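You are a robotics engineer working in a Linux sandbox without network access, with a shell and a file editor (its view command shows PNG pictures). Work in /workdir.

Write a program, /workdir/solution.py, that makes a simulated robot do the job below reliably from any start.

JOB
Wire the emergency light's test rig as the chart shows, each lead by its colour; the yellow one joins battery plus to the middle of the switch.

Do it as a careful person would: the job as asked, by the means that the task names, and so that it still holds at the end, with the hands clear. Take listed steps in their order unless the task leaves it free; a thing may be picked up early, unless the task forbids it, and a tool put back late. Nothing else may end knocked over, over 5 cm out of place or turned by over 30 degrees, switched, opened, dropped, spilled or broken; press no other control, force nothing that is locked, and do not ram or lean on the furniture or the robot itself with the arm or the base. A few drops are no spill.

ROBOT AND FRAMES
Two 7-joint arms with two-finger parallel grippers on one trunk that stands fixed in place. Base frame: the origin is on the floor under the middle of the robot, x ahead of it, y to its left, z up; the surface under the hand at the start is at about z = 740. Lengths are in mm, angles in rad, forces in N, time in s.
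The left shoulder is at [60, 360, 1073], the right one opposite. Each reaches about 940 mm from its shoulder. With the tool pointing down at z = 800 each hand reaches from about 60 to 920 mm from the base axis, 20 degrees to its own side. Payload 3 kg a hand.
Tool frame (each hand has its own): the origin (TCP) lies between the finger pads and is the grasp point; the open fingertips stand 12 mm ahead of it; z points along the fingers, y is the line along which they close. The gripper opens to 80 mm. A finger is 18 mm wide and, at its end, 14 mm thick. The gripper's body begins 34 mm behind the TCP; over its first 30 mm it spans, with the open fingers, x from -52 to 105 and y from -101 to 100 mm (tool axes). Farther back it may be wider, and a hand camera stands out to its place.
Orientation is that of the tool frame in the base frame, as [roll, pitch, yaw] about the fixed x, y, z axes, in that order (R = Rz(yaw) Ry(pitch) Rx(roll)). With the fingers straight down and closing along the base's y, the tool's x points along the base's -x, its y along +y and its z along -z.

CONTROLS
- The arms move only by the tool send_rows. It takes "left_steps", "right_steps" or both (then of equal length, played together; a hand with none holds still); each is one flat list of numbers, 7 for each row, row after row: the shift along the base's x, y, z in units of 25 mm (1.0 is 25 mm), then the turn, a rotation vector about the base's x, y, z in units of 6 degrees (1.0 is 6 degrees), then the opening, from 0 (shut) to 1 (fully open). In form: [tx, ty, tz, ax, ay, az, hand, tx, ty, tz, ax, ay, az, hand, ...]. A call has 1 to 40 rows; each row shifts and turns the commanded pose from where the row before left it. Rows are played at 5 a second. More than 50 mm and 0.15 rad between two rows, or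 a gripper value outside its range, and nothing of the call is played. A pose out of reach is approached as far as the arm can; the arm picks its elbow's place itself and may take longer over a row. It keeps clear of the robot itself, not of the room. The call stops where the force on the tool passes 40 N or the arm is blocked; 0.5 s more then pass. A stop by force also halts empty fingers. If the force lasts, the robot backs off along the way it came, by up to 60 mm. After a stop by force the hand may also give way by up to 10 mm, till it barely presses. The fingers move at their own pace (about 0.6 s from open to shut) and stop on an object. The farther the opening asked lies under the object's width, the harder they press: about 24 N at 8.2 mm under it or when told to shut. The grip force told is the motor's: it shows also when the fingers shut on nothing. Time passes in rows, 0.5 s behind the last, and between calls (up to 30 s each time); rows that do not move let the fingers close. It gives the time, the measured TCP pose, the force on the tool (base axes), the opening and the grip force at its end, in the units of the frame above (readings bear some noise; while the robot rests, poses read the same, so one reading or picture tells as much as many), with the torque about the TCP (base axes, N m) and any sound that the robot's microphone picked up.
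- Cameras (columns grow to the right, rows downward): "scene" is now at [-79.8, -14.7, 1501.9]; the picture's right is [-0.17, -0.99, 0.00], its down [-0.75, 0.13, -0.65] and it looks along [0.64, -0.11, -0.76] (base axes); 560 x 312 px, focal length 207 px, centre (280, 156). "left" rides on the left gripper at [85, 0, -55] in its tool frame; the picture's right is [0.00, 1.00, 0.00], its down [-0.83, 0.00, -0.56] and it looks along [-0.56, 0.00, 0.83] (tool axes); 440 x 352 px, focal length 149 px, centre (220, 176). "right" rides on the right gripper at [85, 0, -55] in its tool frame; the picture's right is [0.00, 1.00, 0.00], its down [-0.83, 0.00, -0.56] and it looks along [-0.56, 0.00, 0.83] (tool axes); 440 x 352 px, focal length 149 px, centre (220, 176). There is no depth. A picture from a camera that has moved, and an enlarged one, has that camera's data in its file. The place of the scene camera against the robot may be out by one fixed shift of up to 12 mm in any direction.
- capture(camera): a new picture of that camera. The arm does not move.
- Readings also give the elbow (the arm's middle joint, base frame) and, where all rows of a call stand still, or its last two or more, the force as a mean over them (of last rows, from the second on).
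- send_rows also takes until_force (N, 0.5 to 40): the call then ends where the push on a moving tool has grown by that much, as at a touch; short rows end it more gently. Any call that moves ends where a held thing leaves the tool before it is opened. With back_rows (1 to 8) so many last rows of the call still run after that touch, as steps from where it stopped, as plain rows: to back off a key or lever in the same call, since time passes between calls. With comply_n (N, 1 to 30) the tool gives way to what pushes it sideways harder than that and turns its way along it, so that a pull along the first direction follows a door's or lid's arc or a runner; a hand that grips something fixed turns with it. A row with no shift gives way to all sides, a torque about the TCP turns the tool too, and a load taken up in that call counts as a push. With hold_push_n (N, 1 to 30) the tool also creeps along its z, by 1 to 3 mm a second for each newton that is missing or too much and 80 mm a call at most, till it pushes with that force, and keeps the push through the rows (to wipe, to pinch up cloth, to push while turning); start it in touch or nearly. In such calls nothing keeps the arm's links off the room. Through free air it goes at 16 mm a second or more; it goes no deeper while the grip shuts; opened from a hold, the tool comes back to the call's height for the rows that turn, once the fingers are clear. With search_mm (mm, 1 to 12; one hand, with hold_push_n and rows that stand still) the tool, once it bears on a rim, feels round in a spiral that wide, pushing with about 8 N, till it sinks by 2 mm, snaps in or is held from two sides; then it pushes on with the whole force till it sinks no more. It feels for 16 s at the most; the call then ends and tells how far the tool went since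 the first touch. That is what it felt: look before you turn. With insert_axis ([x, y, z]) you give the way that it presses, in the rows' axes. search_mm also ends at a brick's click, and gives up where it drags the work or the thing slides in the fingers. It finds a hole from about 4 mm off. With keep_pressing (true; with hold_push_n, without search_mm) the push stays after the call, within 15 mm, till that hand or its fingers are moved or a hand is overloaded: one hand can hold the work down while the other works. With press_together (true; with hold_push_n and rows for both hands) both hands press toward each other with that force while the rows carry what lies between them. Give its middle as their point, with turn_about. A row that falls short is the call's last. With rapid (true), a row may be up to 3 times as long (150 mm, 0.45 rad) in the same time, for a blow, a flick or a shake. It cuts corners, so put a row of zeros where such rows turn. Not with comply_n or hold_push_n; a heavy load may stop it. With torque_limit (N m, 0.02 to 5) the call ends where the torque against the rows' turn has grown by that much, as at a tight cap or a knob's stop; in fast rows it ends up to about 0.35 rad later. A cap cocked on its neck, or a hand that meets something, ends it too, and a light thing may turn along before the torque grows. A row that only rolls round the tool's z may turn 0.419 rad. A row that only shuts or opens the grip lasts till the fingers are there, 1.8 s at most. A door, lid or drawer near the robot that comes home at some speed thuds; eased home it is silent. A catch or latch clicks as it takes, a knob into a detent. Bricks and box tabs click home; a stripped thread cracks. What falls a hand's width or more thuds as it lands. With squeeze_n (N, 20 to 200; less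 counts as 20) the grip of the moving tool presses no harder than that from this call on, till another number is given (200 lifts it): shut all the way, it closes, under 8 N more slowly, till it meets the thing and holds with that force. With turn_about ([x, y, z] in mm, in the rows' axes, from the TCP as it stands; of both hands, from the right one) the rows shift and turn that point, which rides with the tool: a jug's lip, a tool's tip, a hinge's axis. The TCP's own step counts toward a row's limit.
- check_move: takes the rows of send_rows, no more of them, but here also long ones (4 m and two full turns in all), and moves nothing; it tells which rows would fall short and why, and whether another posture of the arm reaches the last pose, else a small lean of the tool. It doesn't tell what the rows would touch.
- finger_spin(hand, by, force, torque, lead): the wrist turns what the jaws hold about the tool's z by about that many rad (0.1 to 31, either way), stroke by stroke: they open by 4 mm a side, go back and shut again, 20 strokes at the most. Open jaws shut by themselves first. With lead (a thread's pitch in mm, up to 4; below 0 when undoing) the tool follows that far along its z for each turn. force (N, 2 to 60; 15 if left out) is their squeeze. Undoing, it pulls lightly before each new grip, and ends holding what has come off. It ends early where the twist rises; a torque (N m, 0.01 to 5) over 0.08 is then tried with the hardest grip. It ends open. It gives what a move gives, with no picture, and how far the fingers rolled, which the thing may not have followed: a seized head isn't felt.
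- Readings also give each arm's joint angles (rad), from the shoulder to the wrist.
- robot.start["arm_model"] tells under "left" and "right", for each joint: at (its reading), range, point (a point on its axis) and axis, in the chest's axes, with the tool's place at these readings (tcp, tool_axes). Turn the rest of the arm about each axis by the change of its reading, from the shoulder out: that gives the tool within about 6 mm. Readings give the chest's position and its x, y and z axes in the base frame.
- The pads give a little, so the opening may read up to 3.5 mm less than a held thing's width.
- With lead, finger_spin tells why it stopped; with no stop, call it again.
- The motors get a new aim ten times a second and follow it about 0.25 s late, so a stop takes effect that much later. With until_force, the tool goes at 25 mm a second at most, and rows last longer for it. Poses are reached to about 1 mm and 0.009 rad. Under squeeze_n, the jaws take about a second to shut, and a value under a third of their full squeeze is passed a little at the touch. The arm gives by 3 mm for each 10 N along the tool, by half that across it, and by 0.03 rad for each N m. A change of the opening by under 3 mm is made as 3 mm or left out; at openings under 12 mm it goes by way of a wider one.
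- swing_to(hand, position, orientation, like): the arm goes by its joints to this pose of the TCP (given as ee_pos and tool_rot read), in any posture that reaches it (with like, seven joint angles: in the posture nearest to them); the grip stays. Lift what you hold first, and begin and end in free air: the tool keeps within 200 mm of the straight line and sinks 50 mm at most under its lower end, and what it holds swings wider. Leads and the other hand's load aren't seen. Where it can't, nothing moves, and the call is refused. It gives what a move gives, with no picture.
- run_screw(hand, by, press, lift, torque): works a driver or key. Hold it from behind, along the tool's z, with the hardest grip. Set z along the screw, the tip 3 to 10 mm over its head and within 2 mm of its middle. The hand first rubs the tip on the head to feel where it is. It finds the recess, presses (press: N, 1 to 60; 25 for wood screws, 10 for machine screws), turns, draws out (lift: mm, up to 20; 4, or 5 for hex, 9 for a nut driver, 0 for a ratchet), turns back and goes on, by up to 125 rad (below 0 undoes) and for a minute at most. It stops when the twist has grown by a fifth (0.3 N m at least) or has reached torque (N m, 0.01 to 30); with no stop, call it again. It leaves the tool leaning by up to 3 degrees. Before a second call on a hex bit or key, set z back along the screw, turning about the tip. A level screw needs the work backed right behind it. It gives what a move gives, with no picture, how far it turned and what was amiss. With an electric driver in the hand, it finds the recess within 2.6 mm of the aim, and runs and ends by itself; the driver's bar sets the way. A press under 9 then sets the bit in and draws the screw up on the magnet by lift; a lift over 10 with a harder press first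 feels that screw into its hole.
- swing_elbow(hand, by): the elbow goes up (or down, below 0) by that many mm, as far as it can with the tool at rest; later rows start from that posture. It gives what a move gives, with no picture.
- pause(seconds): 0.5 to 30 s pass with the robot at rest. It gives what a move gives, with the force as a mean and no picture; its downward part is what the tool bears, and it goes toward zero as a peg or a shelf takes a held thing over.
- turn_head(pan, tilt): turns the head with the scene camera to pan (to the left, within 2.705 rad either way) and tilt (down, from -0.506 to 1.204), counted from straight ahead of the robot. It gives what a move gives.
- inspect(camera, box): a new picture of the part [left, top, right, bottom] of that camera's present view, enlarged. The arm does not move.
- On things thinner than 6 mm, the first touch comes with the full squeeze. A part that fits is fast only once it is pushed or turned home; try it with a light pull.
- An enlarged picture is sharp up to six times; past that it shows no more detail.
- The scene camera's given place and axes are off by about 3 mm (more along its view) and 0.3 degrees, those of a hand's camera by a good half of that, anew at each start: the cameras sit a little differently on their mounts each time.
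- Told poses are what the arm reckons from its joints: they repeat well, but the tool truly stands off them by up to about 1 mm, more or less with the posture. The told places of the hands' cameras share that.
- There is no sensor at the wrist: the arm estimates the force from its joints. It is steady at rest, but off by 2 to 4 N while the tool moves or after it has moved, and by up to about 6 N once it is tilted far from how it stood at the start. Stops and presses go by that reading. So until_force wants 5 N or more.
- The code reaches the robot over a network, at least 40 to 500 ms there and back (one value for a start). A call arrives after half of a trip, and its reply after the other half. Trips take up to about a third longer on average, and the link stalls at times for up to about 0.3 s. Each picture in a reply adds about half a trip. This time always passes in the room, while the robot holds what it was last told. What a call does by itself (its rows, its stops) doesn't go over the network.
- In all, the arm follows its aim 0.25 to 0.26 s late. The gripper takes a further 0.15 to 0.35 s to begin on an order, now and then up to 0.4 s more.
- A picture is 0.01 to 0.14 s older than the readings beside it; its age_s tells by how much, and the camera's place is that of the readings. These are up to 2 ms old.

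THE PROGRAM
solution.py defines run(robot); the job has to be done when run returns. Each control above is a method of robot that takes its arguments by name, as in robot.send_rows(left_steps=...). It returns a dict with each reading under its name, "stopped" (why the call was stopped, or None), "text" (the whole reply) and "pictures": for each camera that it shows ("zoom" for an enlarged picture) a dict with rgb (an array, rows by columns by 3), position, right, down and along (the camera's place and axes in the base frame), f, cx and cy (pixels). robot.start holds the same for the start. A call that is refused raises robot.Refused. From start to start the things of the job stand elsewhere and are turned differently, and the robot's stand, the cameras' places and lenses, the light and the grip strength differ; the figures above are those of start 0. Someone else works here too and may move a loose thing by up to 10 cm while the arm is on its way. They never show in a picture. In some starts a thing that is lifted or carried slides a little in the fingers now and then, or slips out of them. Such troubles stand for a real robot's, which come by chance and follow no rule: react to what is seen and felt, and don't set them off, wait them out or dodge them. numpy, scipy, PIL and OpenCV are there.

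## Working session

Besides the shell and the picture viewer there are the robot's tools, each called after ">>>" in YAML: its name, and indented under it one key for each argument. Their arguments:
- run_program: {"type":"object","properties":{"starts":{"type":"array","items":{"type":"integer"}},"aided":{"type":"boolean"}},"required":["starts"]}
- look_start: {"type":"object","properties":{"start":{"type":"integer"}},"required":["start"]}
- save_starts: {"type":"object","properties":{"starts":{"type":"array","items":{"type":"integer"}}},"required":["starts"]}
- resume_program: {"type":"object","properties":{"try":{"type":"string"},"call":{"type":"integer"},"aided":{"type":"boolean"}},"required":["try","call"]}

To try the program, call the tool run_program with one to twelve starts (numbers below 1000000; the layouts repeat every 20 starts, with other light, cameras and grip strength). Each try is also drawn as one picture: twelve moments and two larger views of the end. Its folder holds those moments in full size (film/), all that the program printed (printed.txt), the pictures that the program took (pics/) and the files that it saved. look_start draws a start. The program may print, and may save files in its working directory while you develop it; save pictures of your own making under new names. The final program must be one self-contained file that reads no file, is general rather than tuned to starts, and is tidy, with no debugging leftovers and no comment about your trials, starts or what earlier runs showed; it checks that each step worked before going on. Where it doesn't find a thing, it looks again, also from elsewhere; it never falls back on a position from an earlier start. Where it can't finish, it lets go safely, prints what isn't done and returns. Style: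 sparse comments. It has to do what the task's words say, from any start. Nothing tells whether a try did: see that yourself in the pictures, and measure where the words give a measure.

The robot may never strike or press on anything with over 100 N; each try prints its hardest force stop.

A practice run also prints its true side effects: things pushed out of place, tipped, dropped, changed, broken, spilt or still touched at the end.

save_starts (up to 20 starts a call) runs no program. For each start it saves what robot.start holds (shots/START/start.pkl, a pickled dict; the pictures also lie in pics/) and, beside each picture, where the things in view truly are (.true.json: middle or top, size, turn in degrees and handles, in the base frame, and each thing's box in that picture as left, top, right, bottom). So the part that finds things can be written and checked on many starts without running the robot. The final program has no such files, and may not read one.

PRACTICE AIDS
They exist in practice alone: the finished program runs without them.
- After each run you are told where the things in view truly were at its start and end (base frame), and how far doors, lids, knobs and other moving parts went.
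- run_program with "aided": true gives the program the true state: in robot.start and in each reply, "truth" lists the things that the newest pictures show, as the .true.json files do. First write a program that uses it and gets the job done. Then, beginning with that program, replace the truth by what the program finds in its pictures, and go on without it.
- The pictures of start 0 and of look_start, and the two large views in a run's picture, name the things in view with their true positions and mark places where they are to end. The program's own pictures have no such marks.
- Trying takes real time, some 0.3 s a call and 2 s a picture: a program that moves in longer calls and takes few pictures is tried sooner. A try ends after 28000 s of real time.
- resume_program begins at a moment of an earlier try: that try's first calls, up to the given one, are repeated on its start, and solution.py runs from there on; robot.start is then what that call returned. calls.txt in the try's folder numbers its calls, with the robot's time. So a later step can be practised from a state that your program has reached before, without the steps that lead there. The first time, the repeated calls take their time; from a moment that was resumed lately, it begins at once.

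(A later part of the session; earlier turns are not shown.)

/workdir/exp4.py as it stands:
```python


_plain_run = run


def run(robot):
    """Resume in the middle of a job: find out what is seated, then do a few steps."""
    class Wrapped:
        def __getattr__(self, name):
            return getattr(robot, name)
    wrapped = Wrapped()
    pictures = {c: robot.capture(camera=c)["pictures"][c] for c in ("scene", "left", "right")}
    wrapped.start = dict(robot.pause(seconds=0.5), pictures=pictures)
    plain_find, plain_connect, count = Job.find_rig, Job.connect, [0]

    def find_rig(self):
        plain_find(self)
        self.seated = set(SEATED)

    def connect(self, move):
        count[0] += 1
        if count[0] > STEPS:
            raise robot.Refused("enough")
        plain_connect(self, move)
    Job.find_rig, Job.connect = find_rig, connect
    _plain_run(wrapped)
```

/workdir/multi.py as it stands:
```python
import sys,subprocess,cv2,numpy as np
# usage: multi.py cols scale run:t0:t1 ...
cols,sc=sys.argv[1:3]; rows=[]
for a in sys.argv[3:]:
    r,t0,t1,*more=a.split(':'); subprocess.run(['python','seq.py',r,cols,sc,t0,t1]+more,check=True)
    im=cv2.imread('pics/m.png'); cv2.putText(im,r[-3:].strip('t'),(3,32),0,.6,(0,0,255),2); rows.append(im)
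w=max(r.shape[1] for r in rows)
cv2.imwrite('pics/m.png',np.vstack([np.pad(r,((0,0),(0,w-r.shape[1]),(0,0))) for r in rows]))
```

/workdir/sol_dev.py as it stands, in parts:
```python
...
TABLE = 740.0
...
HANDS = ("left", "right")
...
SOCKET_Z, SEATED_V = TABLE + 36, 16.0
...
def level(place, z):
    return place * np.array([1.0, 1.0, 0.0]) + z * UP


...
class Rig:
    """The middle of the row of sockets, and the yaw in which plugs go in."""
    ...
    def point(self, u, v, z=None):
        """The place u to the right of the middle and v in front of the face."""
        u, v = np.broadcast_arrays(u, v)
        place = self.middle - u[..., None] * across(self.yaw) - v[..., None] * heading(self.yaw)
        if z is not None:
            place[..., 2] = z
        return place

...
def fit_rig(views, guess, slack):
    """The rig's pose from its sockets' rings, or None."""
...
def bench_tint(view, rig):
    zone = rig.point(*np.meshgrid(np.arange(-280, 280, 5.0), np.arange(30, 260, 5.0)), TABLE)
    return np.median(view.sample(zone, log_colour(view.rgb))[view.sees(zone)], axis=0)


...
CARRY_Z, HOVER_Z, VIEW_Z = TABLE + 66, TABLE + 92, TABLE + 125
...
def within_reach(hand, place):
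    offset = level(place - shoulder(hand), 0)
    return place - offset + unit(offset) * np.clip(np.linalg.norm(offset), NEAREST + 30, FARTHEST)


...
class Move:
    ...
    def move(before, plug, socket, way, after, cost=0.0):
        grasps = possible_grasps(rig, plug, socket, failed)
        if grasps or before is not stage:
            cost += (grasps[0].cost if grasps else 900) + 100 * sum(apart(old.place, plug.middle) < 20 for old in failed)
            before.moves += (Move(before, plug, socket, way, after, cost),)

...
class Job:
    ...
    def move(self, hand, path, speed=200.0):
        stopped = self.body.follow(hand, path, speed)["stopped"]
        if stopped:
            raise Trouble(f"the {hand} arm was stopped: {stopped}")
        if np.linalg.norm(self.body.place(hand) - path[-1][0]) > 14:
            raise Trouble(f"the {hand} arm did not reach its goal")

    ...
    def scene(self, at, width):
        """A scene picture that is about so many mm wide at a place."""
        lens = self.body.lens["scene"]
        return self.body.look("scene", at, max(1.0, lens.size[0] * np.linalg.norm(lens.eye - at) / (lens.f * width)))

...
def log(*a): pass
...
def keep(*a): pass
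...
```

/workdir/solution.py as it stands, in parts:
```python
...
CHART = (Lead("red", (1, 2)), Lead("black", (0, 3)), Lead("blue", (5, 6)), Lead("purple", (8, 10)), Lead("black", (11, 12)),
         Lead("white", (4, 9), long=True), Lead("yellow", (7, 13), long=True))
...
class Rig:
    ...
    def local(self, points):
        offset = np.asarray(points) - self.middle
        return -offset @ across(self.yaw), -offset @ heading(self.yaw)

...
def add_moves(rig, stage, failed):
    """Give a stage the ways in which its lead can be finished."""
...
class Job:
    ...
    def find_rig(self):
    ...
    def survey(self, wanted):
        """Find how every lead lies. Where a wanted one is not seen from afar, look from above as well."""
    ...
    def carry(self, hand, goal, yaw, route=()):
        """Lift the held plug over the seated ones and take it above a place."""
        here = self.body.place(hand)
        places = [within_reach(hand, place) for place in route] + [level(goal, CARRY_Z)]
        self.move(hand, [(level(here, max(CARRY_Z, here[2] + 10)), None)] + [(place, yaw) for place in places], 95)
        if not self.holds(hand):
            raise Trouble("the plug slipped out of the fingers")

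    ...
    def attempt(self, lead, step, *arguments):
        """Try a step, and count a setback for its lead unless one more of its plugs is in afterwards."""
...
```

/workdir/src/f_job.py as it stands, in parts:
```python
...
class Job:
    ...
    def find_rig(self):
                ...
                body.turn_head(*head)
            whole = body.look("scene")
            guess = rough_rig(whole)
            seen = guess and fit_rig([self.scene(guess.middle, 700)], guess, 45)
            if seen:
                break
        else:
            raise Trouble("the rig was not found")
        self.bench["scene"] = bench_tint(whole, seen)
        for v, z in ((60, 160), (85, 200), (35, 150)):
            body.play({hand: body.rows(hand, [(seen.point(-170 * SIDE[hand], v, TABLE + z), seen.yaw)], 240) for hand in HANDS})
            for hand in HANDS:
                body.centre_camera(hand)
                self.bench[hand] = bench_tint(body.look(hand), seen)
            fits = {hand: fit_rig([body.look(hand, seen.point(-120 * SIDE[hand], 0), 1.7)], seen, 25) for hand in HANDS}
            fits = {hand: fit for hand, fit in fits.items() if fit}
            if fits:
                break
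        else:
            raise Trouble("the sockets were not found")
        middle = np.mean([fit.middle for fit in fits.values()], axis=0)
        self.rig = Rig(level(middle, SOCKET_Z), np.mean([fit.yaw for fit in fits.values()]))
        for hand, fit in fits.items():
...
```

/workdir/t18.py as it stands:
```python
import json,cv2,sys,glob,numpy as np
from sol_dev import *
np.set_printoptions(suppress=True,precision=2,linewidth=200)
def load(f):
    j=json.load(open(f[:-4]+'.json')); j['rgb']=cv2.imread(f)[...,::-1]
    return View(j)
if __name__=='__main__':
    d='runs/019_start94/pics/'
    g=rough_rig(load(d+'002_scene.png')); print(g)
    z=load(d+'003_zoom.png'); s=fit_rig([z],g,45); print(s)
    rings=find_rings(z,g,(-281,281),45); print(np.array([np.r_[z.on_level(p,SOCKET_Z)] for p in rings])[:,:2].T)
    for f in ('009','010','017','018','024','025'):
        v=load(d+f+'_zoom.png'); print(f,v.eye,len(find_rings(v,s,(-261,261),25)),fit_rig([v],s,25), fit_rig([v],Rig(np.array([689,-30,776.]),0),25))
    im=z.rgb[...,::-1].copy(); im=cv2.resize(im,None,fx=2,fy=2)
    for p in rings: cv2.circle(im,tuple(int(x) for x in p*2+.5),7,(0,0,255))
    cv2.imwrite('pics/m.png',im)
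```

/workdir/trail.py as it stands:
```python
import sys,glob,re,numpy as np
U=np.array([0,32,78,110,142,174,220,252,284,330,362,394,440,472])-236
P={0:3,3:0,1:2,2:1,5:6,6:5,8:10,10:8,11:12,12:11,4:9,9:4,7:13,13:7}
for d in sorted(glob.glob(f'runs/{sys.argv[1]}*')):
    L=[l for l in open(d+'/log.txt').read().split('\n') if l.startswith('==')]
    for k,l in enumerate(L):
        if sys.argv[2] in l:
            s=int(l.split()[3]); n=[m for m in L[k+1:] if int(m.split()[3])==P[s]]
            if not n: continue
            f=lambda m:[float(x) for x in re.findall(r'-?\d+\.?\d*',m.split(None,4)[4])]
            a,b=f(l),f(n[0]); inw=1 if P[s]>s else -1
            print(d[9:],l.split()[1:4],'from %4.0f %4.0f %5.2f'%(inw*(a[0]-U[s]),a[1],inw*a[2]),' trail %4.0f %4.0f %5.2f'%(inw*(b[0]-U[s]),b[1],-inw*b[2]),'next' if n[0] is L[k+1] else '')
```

View /workdir/pics/m.png

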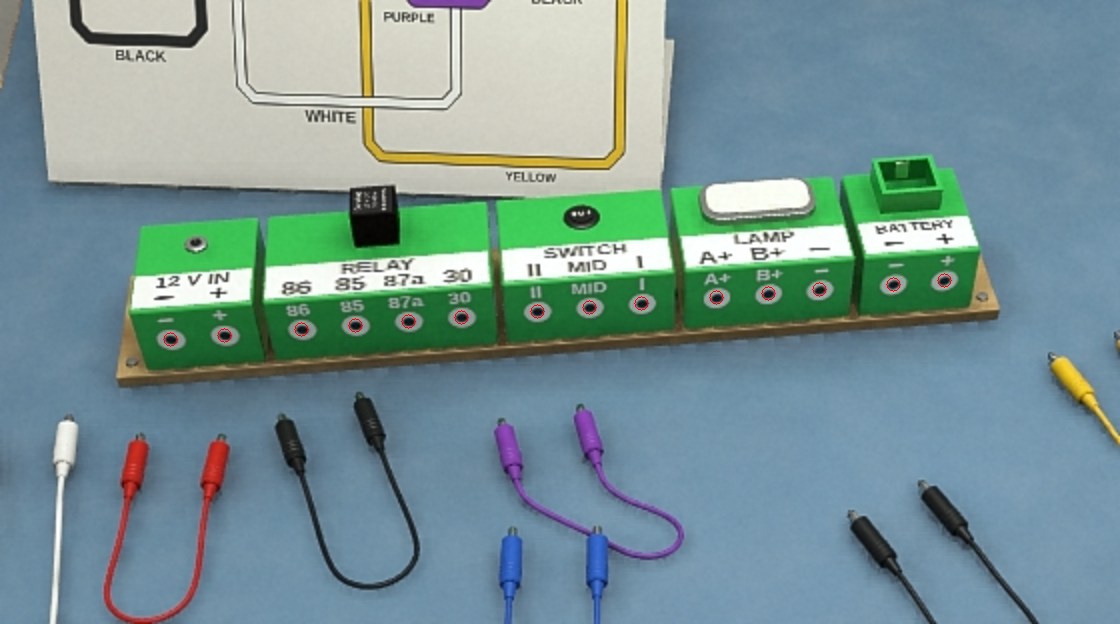

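```bash
cd /workdir && cat > t19.py <<'E'
from t18 import *
import re
from multiprocessing import Pool
def job(d):
    m=re.search(r'fits \[(.*?)\]',open(d+'/log.txt').read())
    mid=np.array([float(x) for x in m.group(1).split()]) if m else np.array([687.7,-31.5,776])
    out=[]
    for f in ('009','010'):
        v=load(f'{d}/pics/{f}_zoom.png'); ref=fit_rig([v],Rig(mid,0),25)
        for dx,dy in ((-25,0),(25,0),(-15,20),(15,-20),(0,0)):
            g=Rig(mid+[dx,dy,0],0.01)
            r=fit_rig([v],g,45)
            r2=r and fit_rig([v],Rig(level(r.middle,SOCKET_Z),r.yaw),15)
            out.append([np.linalg.norm(x.middle-ref.middle) if x else 99 for x in (r,r2)])
    return d,np.array(out)
with Pool(8) as p: R=p.map(job,sorted(glob.glob('runs/01[579]*')))
A=np.array([r[1] for r in R]); print((A>90).sum(0).T); A[A>90]=0; print(A.max(0).T)
E
time python t19.py
```

```text
multiprocessing.pool.RemoteTraceback: 
"""
Traceback (most recent call last):
  File "/workdir/t19.py", line 9, in job
    v=load(f'{d}/pics/{f}_zoom.png'); ref=fit_rig([v],Rig(mid,0),25)
  File "/workdir/t18.py", line 5, in load
    j=json.load(open(f[:-4]+'.json')); j['rgb']=cv2.imread(f)[...,::-1]
                ~~~~^^^^^^^^^^^^^^^^
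FileNotFoundError: [Errno 2] No such file or directory: 'runs/015_start69/pics/009_zoom.json'
"""

The above exception was the direct cause of the following exception:

Traceback (most recent call last):
  File "/workdir/t19.py", line 16, in <module>
    with Pool(8) as p: R=p.map(job,sorted(glob.glob('runs/01[579]*')))
                         ~~~~~^^^^^^^^^^^^^^^^^^^^^^^^^^^^^^^^^^^^^^^^
FileNotFoundError: [Errno 2] No such file or directory: 'runs/015_start69/pics/009_zoom.json'

real	0m27.538s
user	0m34.492s
sys	0m4.237s
```

```bash
cd /workdir && sed -i "s/sorted(glob.glob('runs\/01\[579\]\*'))/[d for d in sorted(glob.glob('runs\/01[579]*')) if glob.glob(d+'\/pics\/009_zoom.json') and glob.glob(d+'\/pics\/010_zoom.json')]/" t19.py && time python t19.py
```

```text
[[0 0 0 0 0 0 0 0 0 0]
 [0 0 0 0 0 0 0 0 0 0]]
[[0.39 0.08 0.18 0.09 0.05 0.39 0.07 0.2  0.07 0.04]
 [0.04 0.04 0.04 0.04 0.04 0.06 0.07 0.07 0.06 0.07]]
real	0m26.341s
user	0m32.654s
sys	0m3.803s
```

```bash
cd /workdir && python - <<'E'
p='src/f_job.py'; s=open(p).read()
old='''        self.bench["scene"] = bench_tint(whole, seen)
'''
new='''        self.bench["scene"] = bench_tint(whole, seen)
        guess = Rig(level(seen.middle, SOCKET_Z), seen.yaw)
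'''
assert old in s; s=s.replace(old,new)
old='''1.7)], seen, 25) for hand in HANDS}'''
new='''1.7)], guess, 45) for hand in HANDS}'''
assert old in s; s=s.replace(old,new)
open(p,'w').write(s)
E
python multi.py 5 0.8 019_start88:104:105:all 019_start88:300:345 019_start91:225:226 019_start90:377:378:all; for r in "88 104.3" "90 377.4" ; do set -- $r; grep -v pic runs/019_start$1/log.txt | grep -A2 "== $2" | cut -c1-130| grep -v ring; done; grep -B3 -A1 "== 225.3" runs/019_start91/log.txt;  grep "== " runs/019_start91/log.txt | sed -n 7,9p
```

```text
== 104.3 red 2 [-64.82  45.09] yaw -0.81 
plug [-64.53  45.47] 746.0 yaw -0.84 pitch 0.0 misfit 0.01
TROUBLE the fingers cannot get at the red plug
== 377.4 white 4 [-76.34 227.87] yaw 1.55 
TROUBLE the white plug is no longer where it was
== 386.7 white 4 [-76.31 227.55] yaw 1.55 
   * 219.6 snap None 
push [126.63  17.56] -0.6 27.69 8.5 10.8 [-13.6  -0.1   2.1]
  pic s030
== 225.3 purple 10 [0 0] yaw 0 RELAY
down [ 567.9 -106.   784.8] [0.8 1.3 0.5] 19.7
== 196.0 purple 10 [207.18  63.36] yaw -0.04 
== 225.3 purple 10 [0 0] yaw 0 RELAY
== 263.2 purple 8 [ 50.12 167.84] yaw 2.34 
```

View /workdir/pics/m.png

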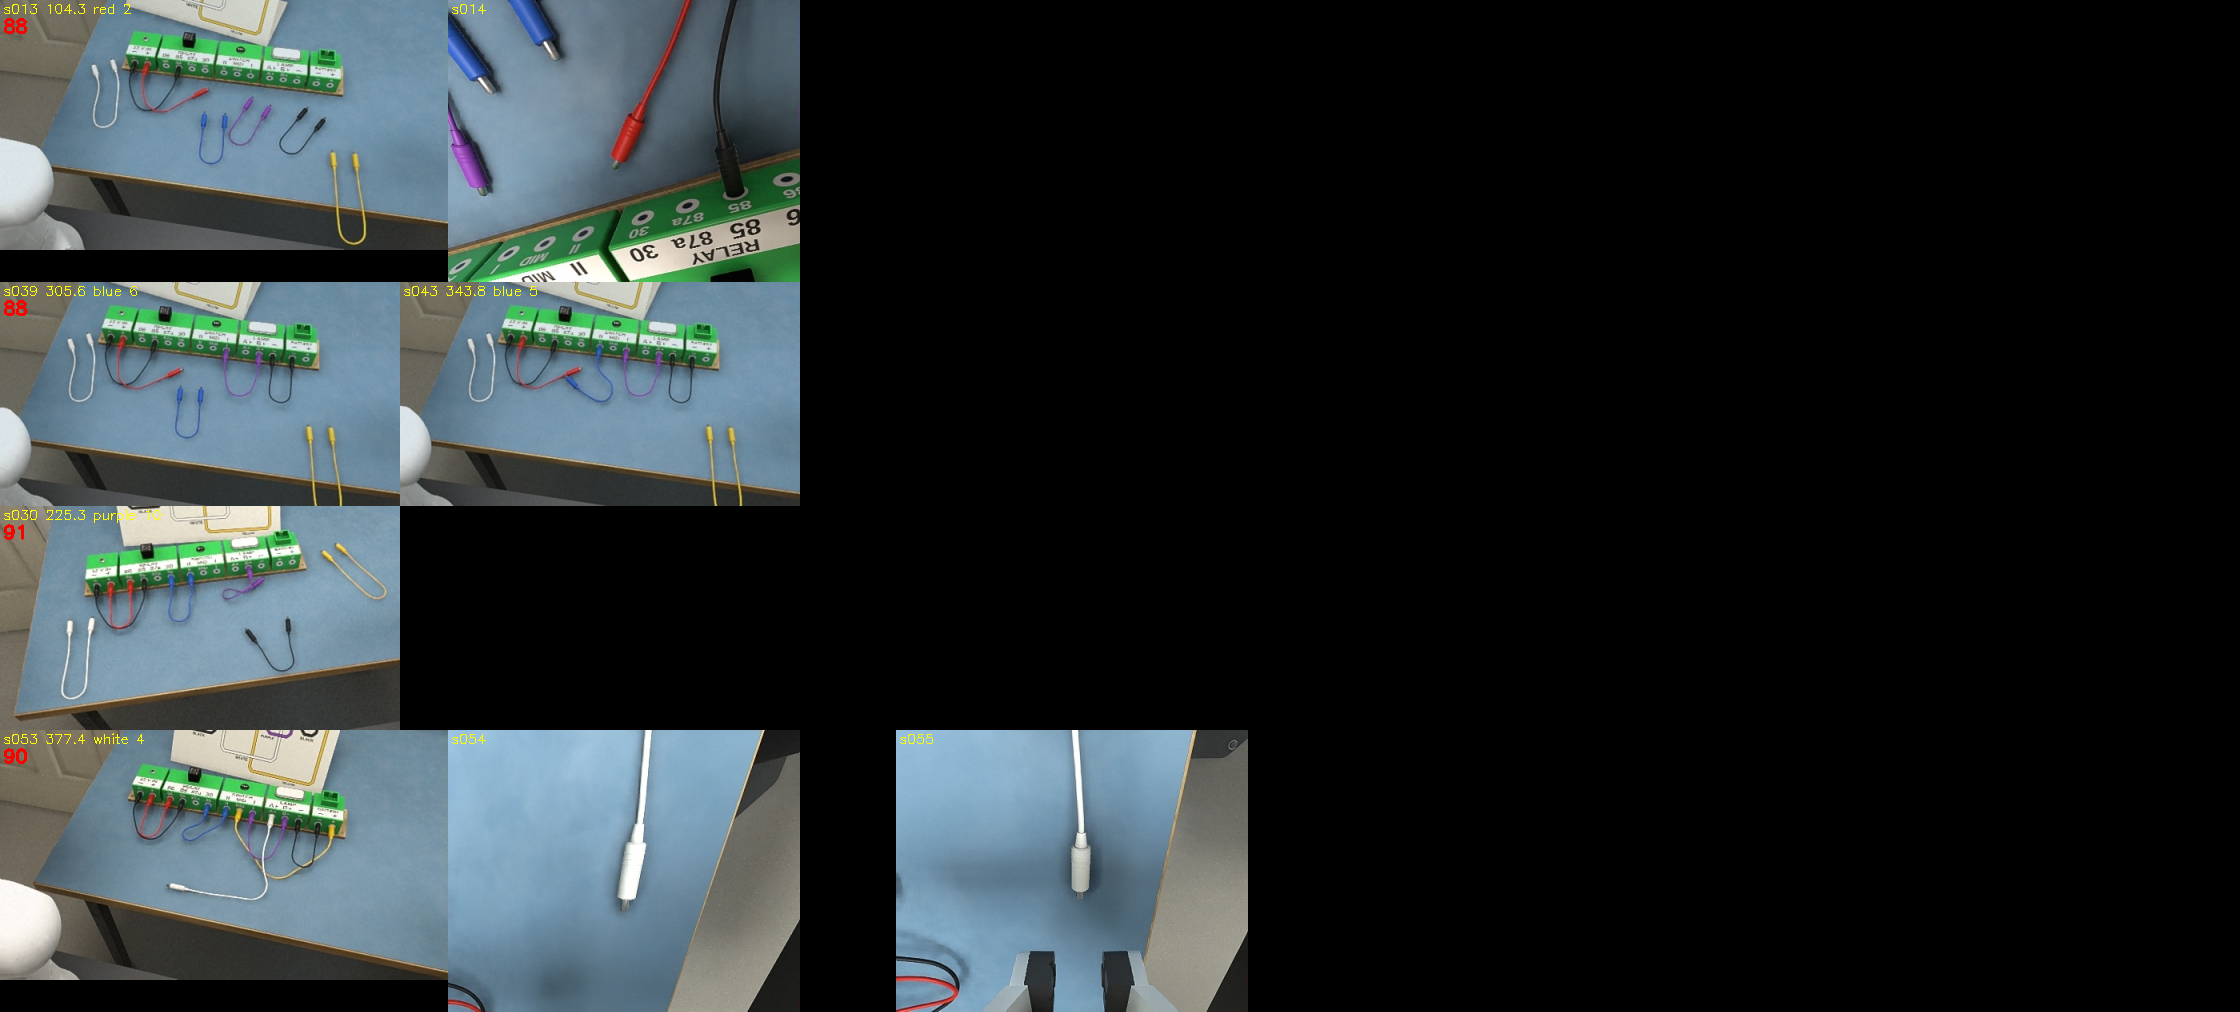

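```bash
cd /workdir && grep "==" runs/019_start88/log.txt | head -4; awk '$2>60 && $2<104' runs/019_start88/calls.txt | tr '\n' ';'; cat > exp5.py <<'E'


def _carry(self, hand, goal, yaw, route=()):
    here = self.body.place(hand)
    places = [within_reach(hand, place) for place in route] + [level(goal, CARRY_Z)]
    self.move(hand, [(level(here, max(CARRY_Z, here[2] + 10)), None)], 95)
    for k, place in enumerate(places):
        self.move(hand, [(place, yaw)], SPEEDS[k])
        keep(self.scene(self.rig.point(-180, 130, TABLE + 60), 650))
Job.carry = _carry
SPEEDS = [95] * 8
E
cat src/[a-f]_*.py devlog.py exp4.py exp5.py > solution.py; echo "SEATED, STEPS = [0,3], 1" >> solution.py
cat > t20.py <<'E'
from t18 import *
import sol_dev
d='runs/019_start90/'
L=open(d+'calls.txt').read().split('\n')
print([l for l in L if l and 376<float(l.split()[1])<387])
E
python t20.py
```

```text
== 8.6 black 0 [-184.61   97.8 ] yaw 0.09 
== 33.8 black 3 [-142.95   86.12] yaw -0.84 
== 59.8 red 1 [-244.21  176.97] yaw 0.13 LIFT
== 104.3 red 2 [-64.82  45.09] yaw -0.81 
43 65.7 s send_rows;44 65.9 s inspect;45 67.9 s send_rows;46 68.1 s inspect;47 72.5 s send_rows;48 74.1 s send_rows;49 75.3 s send_rows;50 76.3 s send_rows;51 77.5 s send_rows;52 78.9 s send_rows;53 87.5 s send_rows;54 91.9 s send_rows;55 92.9 s send_rows;56 93.0 s inspect;57 94.5 s send_rows;58 97.7 s send_rows;59 99.1 s send_rows;60 101.7 s send_rows;['213 377.4 s send_rows', '214 377.6 s inspect', '215 381.6 s send_rows', '216 381.7 s inspect', '217 382.9 s send_rows', '218 383.0 s inspect', '219 386.7 s send_rows', '220 386.8 s inspect']
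```

>>> resume_program:
  try: "019_start88"
  call: 41

```text
start 88: the program ran to its end; ended at 98 s after 32 calls; force stops 0; side effects: none; picture: runs/020_start88/film.png
truly, at the start (base frame, mm): white patch lead middle [434.0, 354.0, 742.0]; white plug middle [521.0, 410.0, 746.0], turned -60.0 degrees; white plug middle [545.0, 369.0, 746.0], turned -60.0 degrees; red patch lead middle [295.0, 282.0, 743.0]; red plug middle [362.0, 315.0, 746.0], turned -83.0 degrees; red plug middle [368.0, 267.0, 746.0], turned -83.0 degrees; black patch lead middle [367.0, 224.0, 743.0]; black plug middle [441.0, 255.0, 746.0], turned -85.0 degrees; black plug middle [445.0, 207.0, 746.0], turned -85.0 degrees; blue patch lead middle [346.0, 86.0, 743.0]; blue plug middle [415.0, 115.0, 746.0], turned -86.0 degrees; blue plug middle [418.0, 67.0, 746.0], turned -86.0 degrees; purple patch lead middle [402.0, 22.0, 743.0]; purple plug middle [477.0, 19.0, 746.0], turned -111.0 degrees; purple plug middle [459.0, -26.0, 746.0], turned -111.0 degrees; black patch lead middle [395.0, -95.0, 743.0]
truly, at the end (base frame, mm): white patch lead middle [434.0, 354.0, 742.0]; white plug middle [521.0, 410.0, 746.0], turned -60.0 degrees; white plug middle [545.0, 369.0, 746.0], turned -60.0 degrees; red patch lead middle [295.0, 282.0, 743.0]; red plug middle [362.0, 315.0, 746.0], turned -83.0 degrees; red plug middle [369.0, 268.0, 746.0], turned -83.0 degrees; black patch lead middle [452.0, 252.0, 768.0]; black plug middle [523.0, 306.0, 776.0], turned -90.0 degrees; black plug middle [523.0, 196.0, 776.0], turned -90.0 degrees; blue patch lead middle [346.0, 86.0, 743.0]; blue plug middle [415.0, 115.0, 746.0], turned -86.0 degrees;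 blue plug middle [418.0, 67.0, 746.0], turned -86.0 degrees; purple patch lead middle [439.0, -47.0, 757.0]; purple plug middle [481.0, 11.0, 746.0], turned -63.0 degrees; purple plug middle [523.0, -56.0, 776.0], turned -90.0 degrees; black patch lead middle [395.0, -95.0, 743.0]
Stopped: enough
Not done: the red lead is not plugged into 12 V +.
Not done: the red lead is not plugged into relay 86.
Not done: the blue lead is not plugged into relay 30.
Not done: the blue lead is not plugged into switch II.
Not done: the purple lead is not plugged into switch I.
Not done: the black lead is not plugged into lamp -.
Not done: the black lead is not plugged into battery -.
Not done: the white lead is not plugged into relay 87a.
Not done: the white lead is not plugged into lamp A+.
Not done: the yellow lead is not plugged into switch MID.
Not done: the yellow lead is not plugged into battery +.
```

```bash
cd /workdir && grep "==" runs/020_start88/log.txt; python seq.py 020_start88 4 0.8 0 999 all
```

```text
== 68.9 purple 10 [96.34 79.44] yaw -0.36 
== 98.0 purple 8 [59.25 57.68] yaw 0.47 
```

View /workdir/pics/m.png

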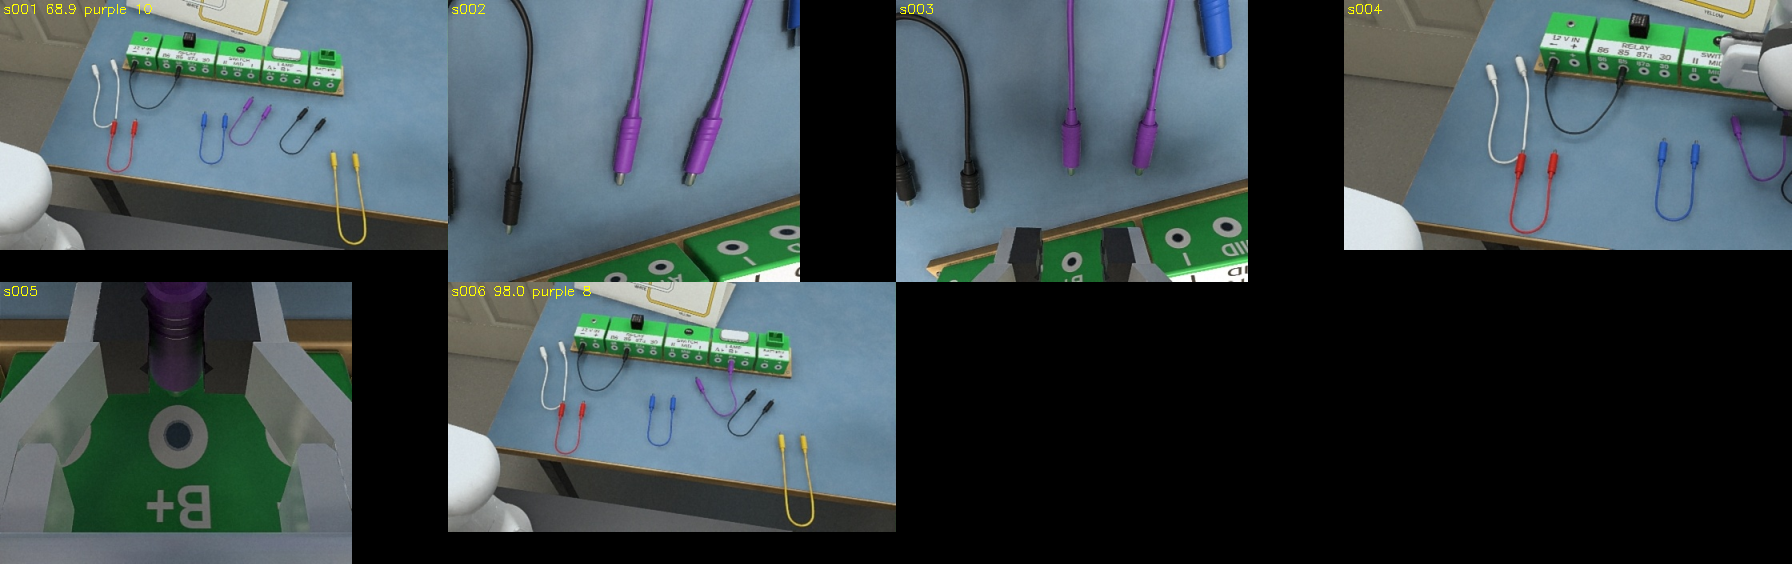

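```bash
cd /workdir && cat > exp5.py <<'E'


def run(robot):
    global HOP
    class Wrapped:
        def __getattr__(self, name):
            return getattr(robot, name)
    wrapped = Wrapped()
    pictures = {c: robot.capture(camera=c)["pictures"][c] for c in ("scene", "left", "right")}
    wrapped.start = dict(robot.pause(seconds=0.5), pictures=pictures)
    job = Job(wrapped); job.find_rig(); job.seated = set(SEATED)
    lead = CHART[LEAD]
    setting = {}

    def _carry(hand, goal, yaw, route=()):
        self = job
        here = self.body.place(hand)
        places = [within_reach(hand, place) for place in route] + [level(goal, CARRY_Z)]
        self.move(hand, [(level(here, max(CARRY_Z, here[2] + 10)), None)], 95)
        if not setting["film"]:
            self.move(hand, [(p, yaw) for p in places[:-2]], 95)
            self.move(hand, [(p, yaw) for p in places[-2:]], setting["speed"])
            return
        for k, place in enumerate(places):
            self.move(hand, [(place, yaw)], 95)
            if k > 1:
                keep(self.scene(self.rig.point(-180, 130, TABLE + 60), 650))
    job.carry = _carry
    for n, (hop, speed, film) in enumerate(VARIANTS):
        HOP = np.array(hop, float); setting.update(speed=speed, film=film)
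        job.survey([lead])
        stage = job.stages[LEAD]
        log("==", job.body.state["t"], "red", n, [np.array([*job.rig.local(p.middle), p.yaw]) for p in stage.plugs])
        if not stage.seated:
            add_moves(job.rig, stage, [])
            job.attempt(lead, job.connect, next(m for m in stage.moves if m.way == "lifted" and m.socket == SOCK))
        else:
            job.attempt(lead, job.lay_anew, lead, SOCK)
        job.setbacks[lead] = 0
    job.survey([lead])
    log("==", job.body.state["t"], "red", 99, [np.array([*job.rig.local(p.middle), p.yaw]) for p in job.stages[LEAD].plugs])

A = [(-100, 274), (-100, 194), (-30, 104), (50, 34), (125, 0), (40, 0)]
B = [(-150, 274), (-150, 194), (-100, 104), (-40, 34), (20, 0), (0, 0)]
C = [(-100, 274), (-100, 194), (-30, 104), (30, 34), (70, 0), (30, 0)]
E
cat src/[a-f]_*.py devlog.py exp5.py > solution.py; echo "SEATED, LEAD, SOCK = [0,3], 0, 1
VARIANTS=[(A,95,1),(A,95,0),(A,30,0),(B,95,0),(B,30,0),(C,95,0),(C,30,0)]" >> solution.py
```

```text
(no output)
```

>>> resume_program:
  try: "019_start88"
  call: 41

```text
start 88: the program ran to its end; ended at 345 s after 141 calls; force stops 0; side effects: none; picture: runs/021_start88/film.png
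truly, at the start (base frame, mm): white patch lead middle [434.0, 354.0, 742.0]; white plug middle [521.0, 410.0, 746.0], turned -60.0 degrees; white plug middle [545.0, 369.0, 746.0], turned -60.0 degrees; red patch lead middle [295.0, 282.0, 743.0]; red plug middle [362.0, 315.0, 746.0], turned -83.0 degrees; red plug middle [368.0, 267.0, 746.0], turned -83.0 degrees; black patch lead middle [367.0, 224.0, 743.0]; black plug middle [441.0, 255.0, 746.0], turned -85.0 degrees; black plug middle [445.0, 207.0, 746.0], turned -85.0 degrees; blue patch lead middle [346.0, 86.0, 743.0]; blue plug middle [415.0, 115.0, 746.0], turned -86.0 degrees; blue plug middle [418.0, 67.0, 746.0], turned -86.0 degrees; purple patch lead middle [402.0, 22.0, 743.0]; purple plug middle [477.0, 19.0, 746.0], turned -111.0 degrees; purple plug middle [459.0, -26.0, 746.0], turned -111.0 degrees; black patch lead middle [395.0, -95.0, 743.0]
truly, at the end (base frame, mm): white patch lead middle [434.0, 354.0, 742.0]; white plug middle [521.0, 410.0, 746.0], turned -60.0 degrees; white plug middle [545.0, 369.0, 746.0], turned -60.0 degrees; red patch lead middle [417.0, 274.0, 755.0]; red plug middle [523.0, 274.0, 776.0], turned -90.0 degrees; red plug middle [347.0, 197.0, 746.0], turned 154.0 degrees; black patch lead middle [453.0, 251.0, 762.0]; black plug middle [523.0, 306.0, 776.0], turned -90.0 degrees; black plug middle [523.0, 196.0, 776.0], turned -90.0 degrees; blue patch lead middle [346.0, 86.0, 743.0]; blue plug middle [415.0, 115.0, 746.0], turned -86.0 degrees; blue plug middle [418.0, 67.0, 746.0], turned -86.0 degrees; purple patch lead middle [402.0, 22.0, 743.0]; purple plug middle [477.0, 19.0, 746.0], turned -111.0 degrees; purple plug middle [459.0, -26.0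, 746.0], turned -111.0 degrees; black patch lead middle [395.0, -95.0, 743.0]
```

```bash
cd /workdir && grep "==\|TROU" runs/021_start88/log.txt; python - <<'E'
import cv2,numpy as np
d='runs/021_start88/'
L=open(d+'log.txt').read().split('\n')
ov=[l.split()[1] for k,l in enumerate(L[:-1]) if 'pic s' in l and L[k+1].startswith('==')]
ims=[cv2.imread(d+f's{k:03d}.jpg')[:,:560] for k in range(4,10)]+[cv2.resize(cv2.imread(d+n+'.jpg')[20:220,60:420],(560,312)) for n in ov[1:]]
ims+= [ims[0]*0]*(-len(ims)%5)
cv2.imwrite('pics/m.png',cv2.resize(np.vstack([np.hstack(ims[k:k+5]) for k in range(0,len(ims),5)]),None,fx=.7,fy=.7,interpolation=cv2.INTER_AREA))
E
```

```text
== 68.7 red 0 [array([-197.66,  169.46,    0.12]), array([-244.21,  176.99,    0.14])]
== 115.5 red 1 [array([-154.96,  191.37,   -2.05])]
== 153.1 red 2 [array([-158.14,  199.96,   -2.16])]
== 194.3 red 3 [array([-159.77,  202.59,   -2.19])]
== 230.8 red 4 [array([-97.8 , 181.88,  -1.98])]
== 270.8 red 5 [array([-95.77, 187.2 ,  -2.06])]
== 306.9 red 6 [array([-124.84,  180.6 ,   -1.89])]
== 345.1 red 99 [array([-127.69,  191.  ,   -2.02])]
```

View /workdir/pics/m.png

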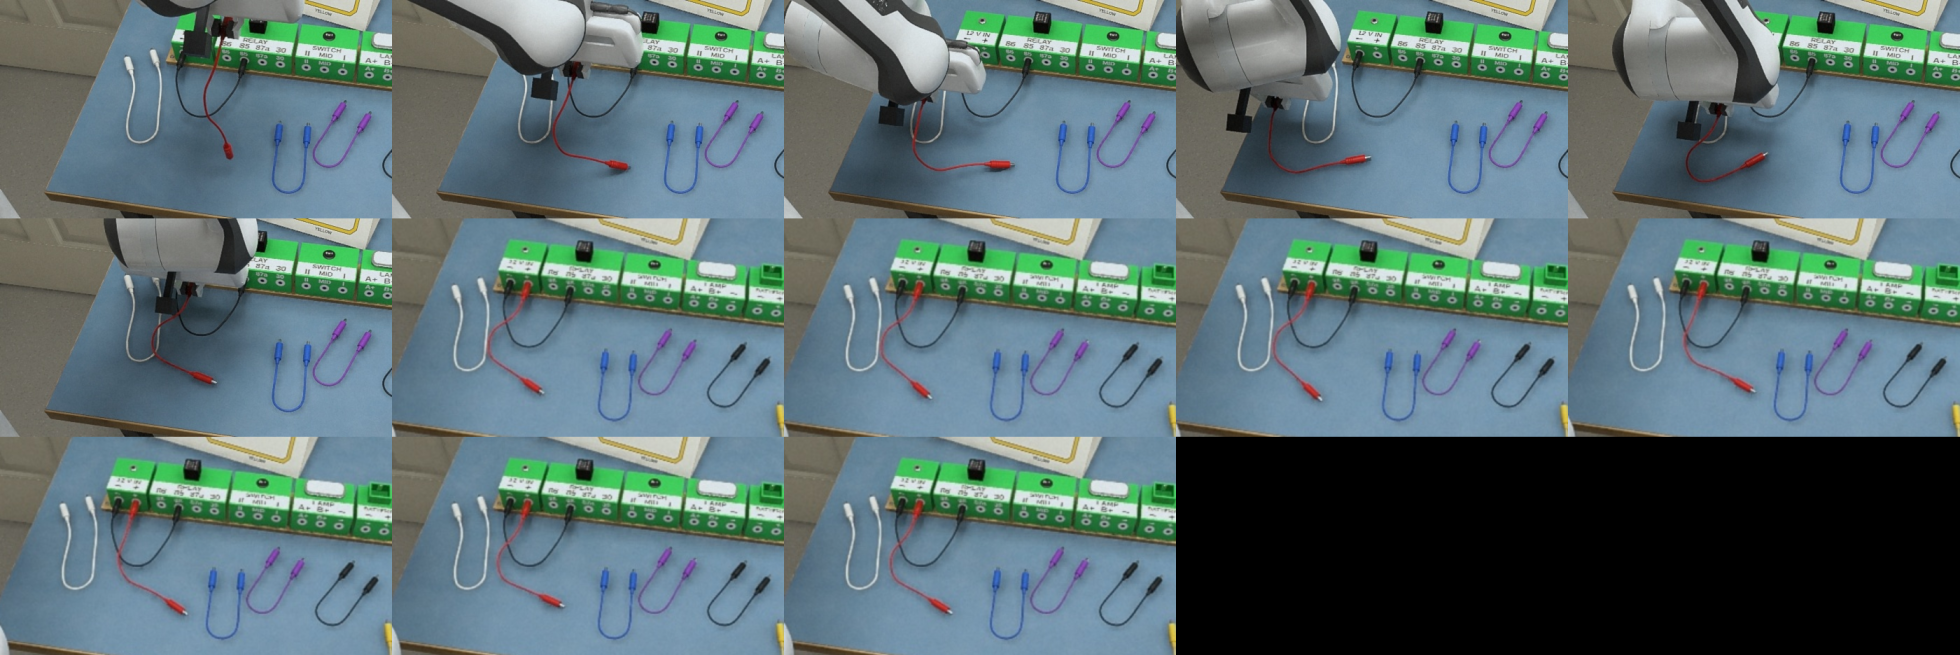

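```bash
cd /workdir && python - <<'E'
s=open('exp5.py').read()
s=s.replace('''        if not setting["film"]:
''','''        if setting["speed"] == 0:
            self.move(hand, [(p, yaw) for p in places], 95)
            return
        if not setting["film"]:
''').replace('''        self.move(hand, [(level(here, max(CARRY_Z, here[2] + 10)), None)], 95)
''','''        if setting["speed"] == -1:
            return Job.carry(job, hand, goal, yaw, route)
        self.move(hand, [(level(here, max(CARRY_Z, here[2] + 10)), None)], 95)
''')
open('exp5.py','w').write(s)
E
cat src/[a-f]_*.py devlog.py exp5.py > solution.py; echo "SEATED, LEAD, SOCK = [0,3], 0, 1
VARIANTS=[(A,-1,0)]*5+[(C,-1,0)]*5+[(A,95,0)]*4+[(C,95,0)]*4" >> solution.py
```

```text
(no output)
```

>>> resume_program:
  try: "019_start88"
  call: 41

```text
start 88: the program ran to its end; ended at 727 s after 289 calls; force stops 0; side effects: none; picture: runs/022_start88/film.png
truly, at the start (base frame, mm): white patch lead middle [434.0, 354.0, 742.0]; white plug middle [521.0, 410.0, 746.0], turned -60.0 degrees; white plug middle [545.0, 369.0, 746.0], turned -60.0 degrees; red patch lead middle [295.0, 282.0, 743.0]; red plug middle [362.0, 315.0, 746.0], turned -83.0 degrees; red plug middle [368.0, 267.0, 746.0], turned -83.0 degrees; black patch lead middle [367.0, 224.0, 743.0]; black plug middle [441.0, 255.0, 746.0], turned -85.0 degrees; black plug middle [445.0, 207.0, 746.0], turned -85.0 degrees; blue patch lead middle [346.0, 86.0, 743.0]; blue plug middle [415.0, 115.0, 746.0], turned -86.0 degrees; blue plug middle [418.0, 67.0, 746.0], turned -86.0 degrees; purple patch lead middle [402.0, 22.0, 743.0]; purple plug middle [477.0, 19.0, 746.0], turned -111.0 degrees;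 purple plug middle [459.0, -26.0, 746.0], turned -111.0 degrees; black patch lead middle [395.0, -95.0, 743.0]
truly, at the end (base frame, mm): white patch lead middle [434.0, 354.0, 742.0]; white plug middle [521.0, 410.0, 746.0], turned -60.0 degrees; white plug middle [545.0, 369.0, 746.0], turned -60.0 degrees; red patch lead middle [420.0, 275.0, 755.0]; red plug middle [523.0, 274.0, 776.0], turned -90.0 degrees; red plug middle [366.0, 193.0, 746.0], turned 171.0 degrees; black patch lead middle [453.0, 252.0, 762.0]; black plug middle [523.0, 306.0, 776.0], turned -90.0 degrees; black plug middle [523.0, 196.0, 776.0], turned -90.0 degrees; blue patch lead middle [346.0, 86.0, 743.0]; blue plug middle [415.0, 115.0, 746.0], turned -86.0 degrees; blue plug middle [418.0, 67.0, 746.0], turned -86.0 degrees; purple patch lead middle [402.0, 22.0, 743.0]; purple plug middle [477.0, 19.0, 746.0], turned -111.0 degrees; purple plug middle [459.0, -26.0, 746.0], turned -111.0 degrees; black patch lead middle [395.0, -95.0, 743.0]
```

```bash
cd /workdir && grep "==\|TROU" runs/022_start88/log.txt; python trail.py 019 LIFT
```

```text
== 68.7 red 0 [array([-244.34,  176.78,    0.14]), array([-197.69,  169.38,    0.12])]
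== 115.1 red 1 [array([-70.76, 103.81,  -1.26])]
== 150.6 red 2 [array([-157.48,  207.32,   -2.2 ])]
== 187.0 red 3 [array([-162.08,  207.46,   -2.21])]
== 222.6 red 4 [array([-161.34,  208.72,   -2.22])]
== 258.2 red 5 [array([-161.43,  206.27,   -2.18])]
== 293.6 red 6 [array([-125.05,  181.92,   -1.86])]
== 327.5 red 7 [array([-124.48,  186.38,   -1.91])]
== 362.0 red 8 [array([-124.31,  186.29,   -1.91])]
== 396.9 red 9 [array([-125.22,  192.2 ,   -2.  ])]
== 432.1 red 10 [array([-139.66,  201.14,   -2.1 ])]
== 469.4 red 11 [array([-164.68,  201.28,   -2.13])]
== 507.8 red 12 [array([-165.8 ,  207.36,   -2.22])]
== 545.3 red 13 [array([-165.66,  202.9 ,   -2.17])]
== 582.3 red 14 [array([-163.2 ,  202.03,   -2.14])]
== 619.0 red 15 [array([-132.6 ,  193.3 ,   -2.01])]
== 655.7 red 16 [array([-126.75,  183.91,   -1.87])]
== 690.8 red 17 [array([-127.69,  187.93,   -1.93])]
== 727.2 red 99 [array([-123.5 ,  172.81,   -1.72])]
start85 ['38.2', 'black', '12'] from    1  205  0.97  trail   68  179  1.70 
start85 ['190.6', 'blue', '6'] from  -42  154 -0.34  trail   80  221  2.40 
start86 ['42.2', 'red', '2'] from   29   96 -0.48  trail   47  183  1.94 
start87 ['37.2', 'black', '3'] from  -22  145 -0.22  trail  155   95  1.10 
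start87 ['191.1', 'black', '12'] from   54  192  0.34  trail   70  152  1.40 
start88 ['59.8', 'red', '1'] from  -40  177  0.13  trail  139   45  0.81 next
start89 ['44.4', 'red', '1'] from  -59   52 -0.09  trail   52  189  2.00 
start90 ['116.0', 'blue', '5'] from  137   64 -0.02  trail   83  114  0.91 next
start92 ['10.0', 'black', '0'] from  122  132  0.60  trail   86  192  1.80 
start95 ['120.2', 'black', '0'] from  164   69  0.39  trail  139   64  0.75 next
start97 ['35.9', 'red', '1'] from  -59  143 -0.25  trail  129   98  1.15 
start98 ['9.3', 'red', '1'] from  -34  118 -0.41  trail   88  140  1.56 
```

```bash
cd /workdir && for r in "019_start87 37.2" "019_start95 120.2" "019_start97 35.9" "017_start78 162.7"; do set -- $r; echo $1 $(awk -v t=$2 '$2==t' runs/$1/calls.txt | head -1) $(grep "==" runs/$1/log.txt | awk -v t=$2 '$2<t {printf "%s,",$4}'); done
python - <<'E'
s=open('exp5.py').read()
s=s.replace("if k > 1:","if k > 1 and setting['film'] == 1:")
open('exp5.py','w').write(s)
E
cat src/[a-f]_*.py devlog.py exp5.py > solution.py; echo "SEATED, LEAD, SOCK = [2], 1, 3
VARIANTS=[(A,95,1)]" >> solution.py
```

```text
019_start87 26 37.2 s send_rows 2,
019_start95 72 120.2 s swing_to 2,1,12,11,
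019_start97 26 35.9 s send_rows 0,
017_start78 101 162.7 s send_rows 5,6,8,10,11,12,
```

>>> resume_program:
  try: "019_start87"
  call: 26

```text
start 87: the program ran to its end; ended at 90 s after 44 calls; force stops 0; side effects: none; picture: runs/023_start87/film.png
truly, at the start (base frame, mm): white patch lead middle [514.0, 439.0, 742.0]; white plug middle [620.0, 465.0, 746.0], turned -89.0 degrees; white plug middle [621.0, 417.0, 746.0], turned -89.0 degrees; red patch lead middle [566.0, 379.0, 743.0]; red plug middle [638.0, 360.0, 746.0], turned -124.0 degrees; red plug middle [612.0, 320.0, 746.0], turned -124.0 degrees; black patch lead middle [515.0, 231.0, 743.0]; black plug middle [584.0, 271.0, 746.0], turned -77.0 degrees; black plug middle [594.0, 224.0, 746.0], turned -77.0 degrees; blue patch lead middle [555.0, 80.0, 743.0]; blue plug middle [612.0, 129.0, 746.0], turned -68.0 degrees; blue plug middle [630.0, 84.0, 746.0], turned -68.0 degrees; purple patch lead middle [604.0, 35.0, 743.0]; purple plug middle [675.0, 33.0, 746.0], turned -109.0 degrees; purple plug middle [659.0, -13.0, 746.0], turned -109.0 degrees; black patch lead middle [489.0, 17.0, 743.0]
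truly, at the end (base frame, mm): white patch lead middle [514.0, 439.0, 742.0]; white plug middle [620.0, 465.0, 746.0], turned -89.0 degrees; white plug middle [621.0, 417.0, 746.0], turned -89.0 degrees; red patch lead middle [635.0, 285.0, 756.0]; red plug middle [658.0, 361.0, 746.0], turned -42.0 degrees; red plug middle [723.0, 278.0, 776.0], turned -90.0 degrees; black patch lead middle [611.0, 236.0, 751.0]; black plug middle [534.0, 312.0, 746.0], turned 24.0 degrees; black plug middle [723.0, 246.0, 775.0], turned -90.0 degrees; blue patch lead middle [555.0, 80.0, 743.0]; blue plug middle [612.0, 129.0, 746.0], turned -68.0 degrees; blue plug middle [630.0, 84.0, 746.0], turned -68.0 degrees; purple patch lead middle [604.0, 35.0, 743.0]; purple plug middle [675.0, 33.0, 746.0], turned -109.0 degrees; purple plug middle [659.0, -13.0, 746.0], turned -109.0 degrees; black patch lead middle [489.0, 17.0, 743.0]
```

```bash
cd /workdir && cat src/[a-f]_*.py devlog.py exp5.py > solution.py; echo "SEATED, LEAD, SOCK = [2,1,12,11], 1, 0
VARIANTS=[(A,95,1)]" >> solution.py
```

```text
(no output)
```

>>> resume_program:
  try: "019_start95"
  call: 72

```text
start 95: the program ran to its end; ended at 168 s after 44 calls; force stops 0; side effects: none; picture: runs/024_start95/film.png
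truly, at the start (base frame, mm): white patch lead middle [390.0, 433.0, 742.0]; white plug middle [499.0, 432.0, 746.0], turned -104.0 degrees; white plug middle [488.0, 385.0, 746.0], turned -104.0 degrees; red patch lead middle [264.0, 220.0, 743.0]; red plug middle [318.0, 271.0, 746.0], turned -65.0 degrees; red plug middle [338.0, 228.0, 746.0], turned -65.0 degrees; black patch lead middle [408.0, 90.0, 743.0]; black plug middle [469.0, 142.0, 746.0], turned -67.0 degrees; black plug middle [487.0, 97.0, 746.0], turned -67.0 degrees; blue patch lead middle [348.0, 60.0, 744.0]; blue plug middle [419.0, 85.0, 746.0], turned -89.0 degrees; blue plug middle [419.0, 34.0, 746.0], turned -92.0 degrees; purple patch lead middle [277.0, -28.0, 743.0]; purple plug middle [341.0, 11.0, 746.0], turned -78.0 degrees; purple plug middle [352.0, -36.0, 746.0], turned -78.0 degrees; black patch lead middle [353.0, -145.0, 743.0]
truly, at the end (base frame, mm): white patch lead middle [390.0, 433.0, 742.0]; white plug middle [499.0, 432.0, 746.0], turned -104.0 degrees; white plug middle [488.0, 385.0, 746.0], turned -104.0 degrees; red patch lead middle [453.0, 250.0, 768.0]; red plug middle [523.0, 274.0, 776.0], turned -90.0 degrees; red plug middle [523.0, 228.0, 776.0], turned -90.0 degrees; black patch lead middle [413.0, 316.0, 752.0]; black plug middle [523.0, 306.0, 776.0], turned -90.0 degrees; black plug middle [346.0, 237.0, 746.0], turned 167.0 degrees; blue patch lead middle [349.0, 80.0, 743.0]; blue plug middle [417.0, 104.0, 746.0], turned -94.0 degrees; blue plug middle [421.0, 39.0, 746.0], turned -107.0 degrees; purple patch lead middle [277.0, -28.0, 743.0]; purple plug middle [341.0, 11.0, 746.0], turned -78.0 degrees; purple plug middle [352.0, -36.0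, 746.0], turned -78.0 degrees; black patch lead middle [453.0, -113.0, 770.0]
```

```bash
cd /workdir && cat src/[a-f]_*.py devlog.py exp5.py > solution.py; echo "SEATED, LEAD, SOCK = [0], 0, 1
VARIANTS=[(A,95,1)]" >> solution.py
```

```text
(no output)
```

>>> resume_program:
  try: "019_start97"
  call: 26

```text
start 97: the program ran to its end; ended at 87 s after 44 calls; force stops 0; side effects: none; picture: runs/025_start97/film.png
truly, at the start (base frame, mm): white patch lead middle [553.0, 389.0, 742.0]; white plug middle [656.0, 424.0, 746.0], turned -83.0 degrees; white plug middle [661.0, 377.0, 746.0], turned -83.0 degrees; red patch lead middle [520.0, 327.0, 743.0]; red plug middle [594.0, 333.0, 746.0], turned -105.0 degrees; red plug middle [582.0, 286.0, 746.0], turned -105.0 degrees; black patch lead middle [605.0, 175.0, 743.0]; black plug middle [661.0, 232.0, 746.0], turned -62.0 degrees; black plug middle [683.0, 190.0, 746.0], turned -62.0 degrees; blue patch lead middle [602.0, 73.0, 743.0]; blue plug middle [660.0, 120.0, 746.0], turned -71.0 degrees; blue plug middle [676.0, 74.0, 746.0], turned -71.0 degrees; purple patch lead middle [617.0, -31.0, 743.0]; purple plug middle [687.0, -5.0, 746.0], turned -89.0 degrees; purple plug middle [688.0, -53.0, 746.0], turned -89.0 degrees; black patch lead middle [531.0, -111.0, 743.0]
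truly, at the end (base frame, mm): white patch lead middle [553.0, 389.0, 742.0]; white plug middle [656.0, 424.0, 746.0], turned -83.0 degrees; white plug middle [661.0, 377.0, 746.0], turned -83.0 degrees; red patch lead middle [618.0, 286.0, 755.0]; red plug middle [723.0, 274.0, 776.0], turned -90.0 degrees; red plug middle [538.0, 221.0, 746.0], turned 148.0 degrees; black patch lead middle [638.0, 280.0, 752.0]; black plug middle [723.0, 306.0, 776.0], turned -90.0 degrees; black plug middle [687.0, 204.0, 746.0], turned -127.0 degrees; blue patch lead middle [602.0, 73.0, 743.0]; blue plug middle [660.0, 120.0, 746.0], turned -71.0 degrees; blue plug middle [676.0, 74.0, 746.0], turned -71.0 degrees; purple patch lead middle [617.0, -31.0, 743.0]; purple plug middle [687.0, -5.0, 746.0], turned -89.0 degrees; purple plug middle [688.0, -53.0, 746.0], turned -89.0 degrees; black patch lead middle [531.0, -111.0, 743.0]
```

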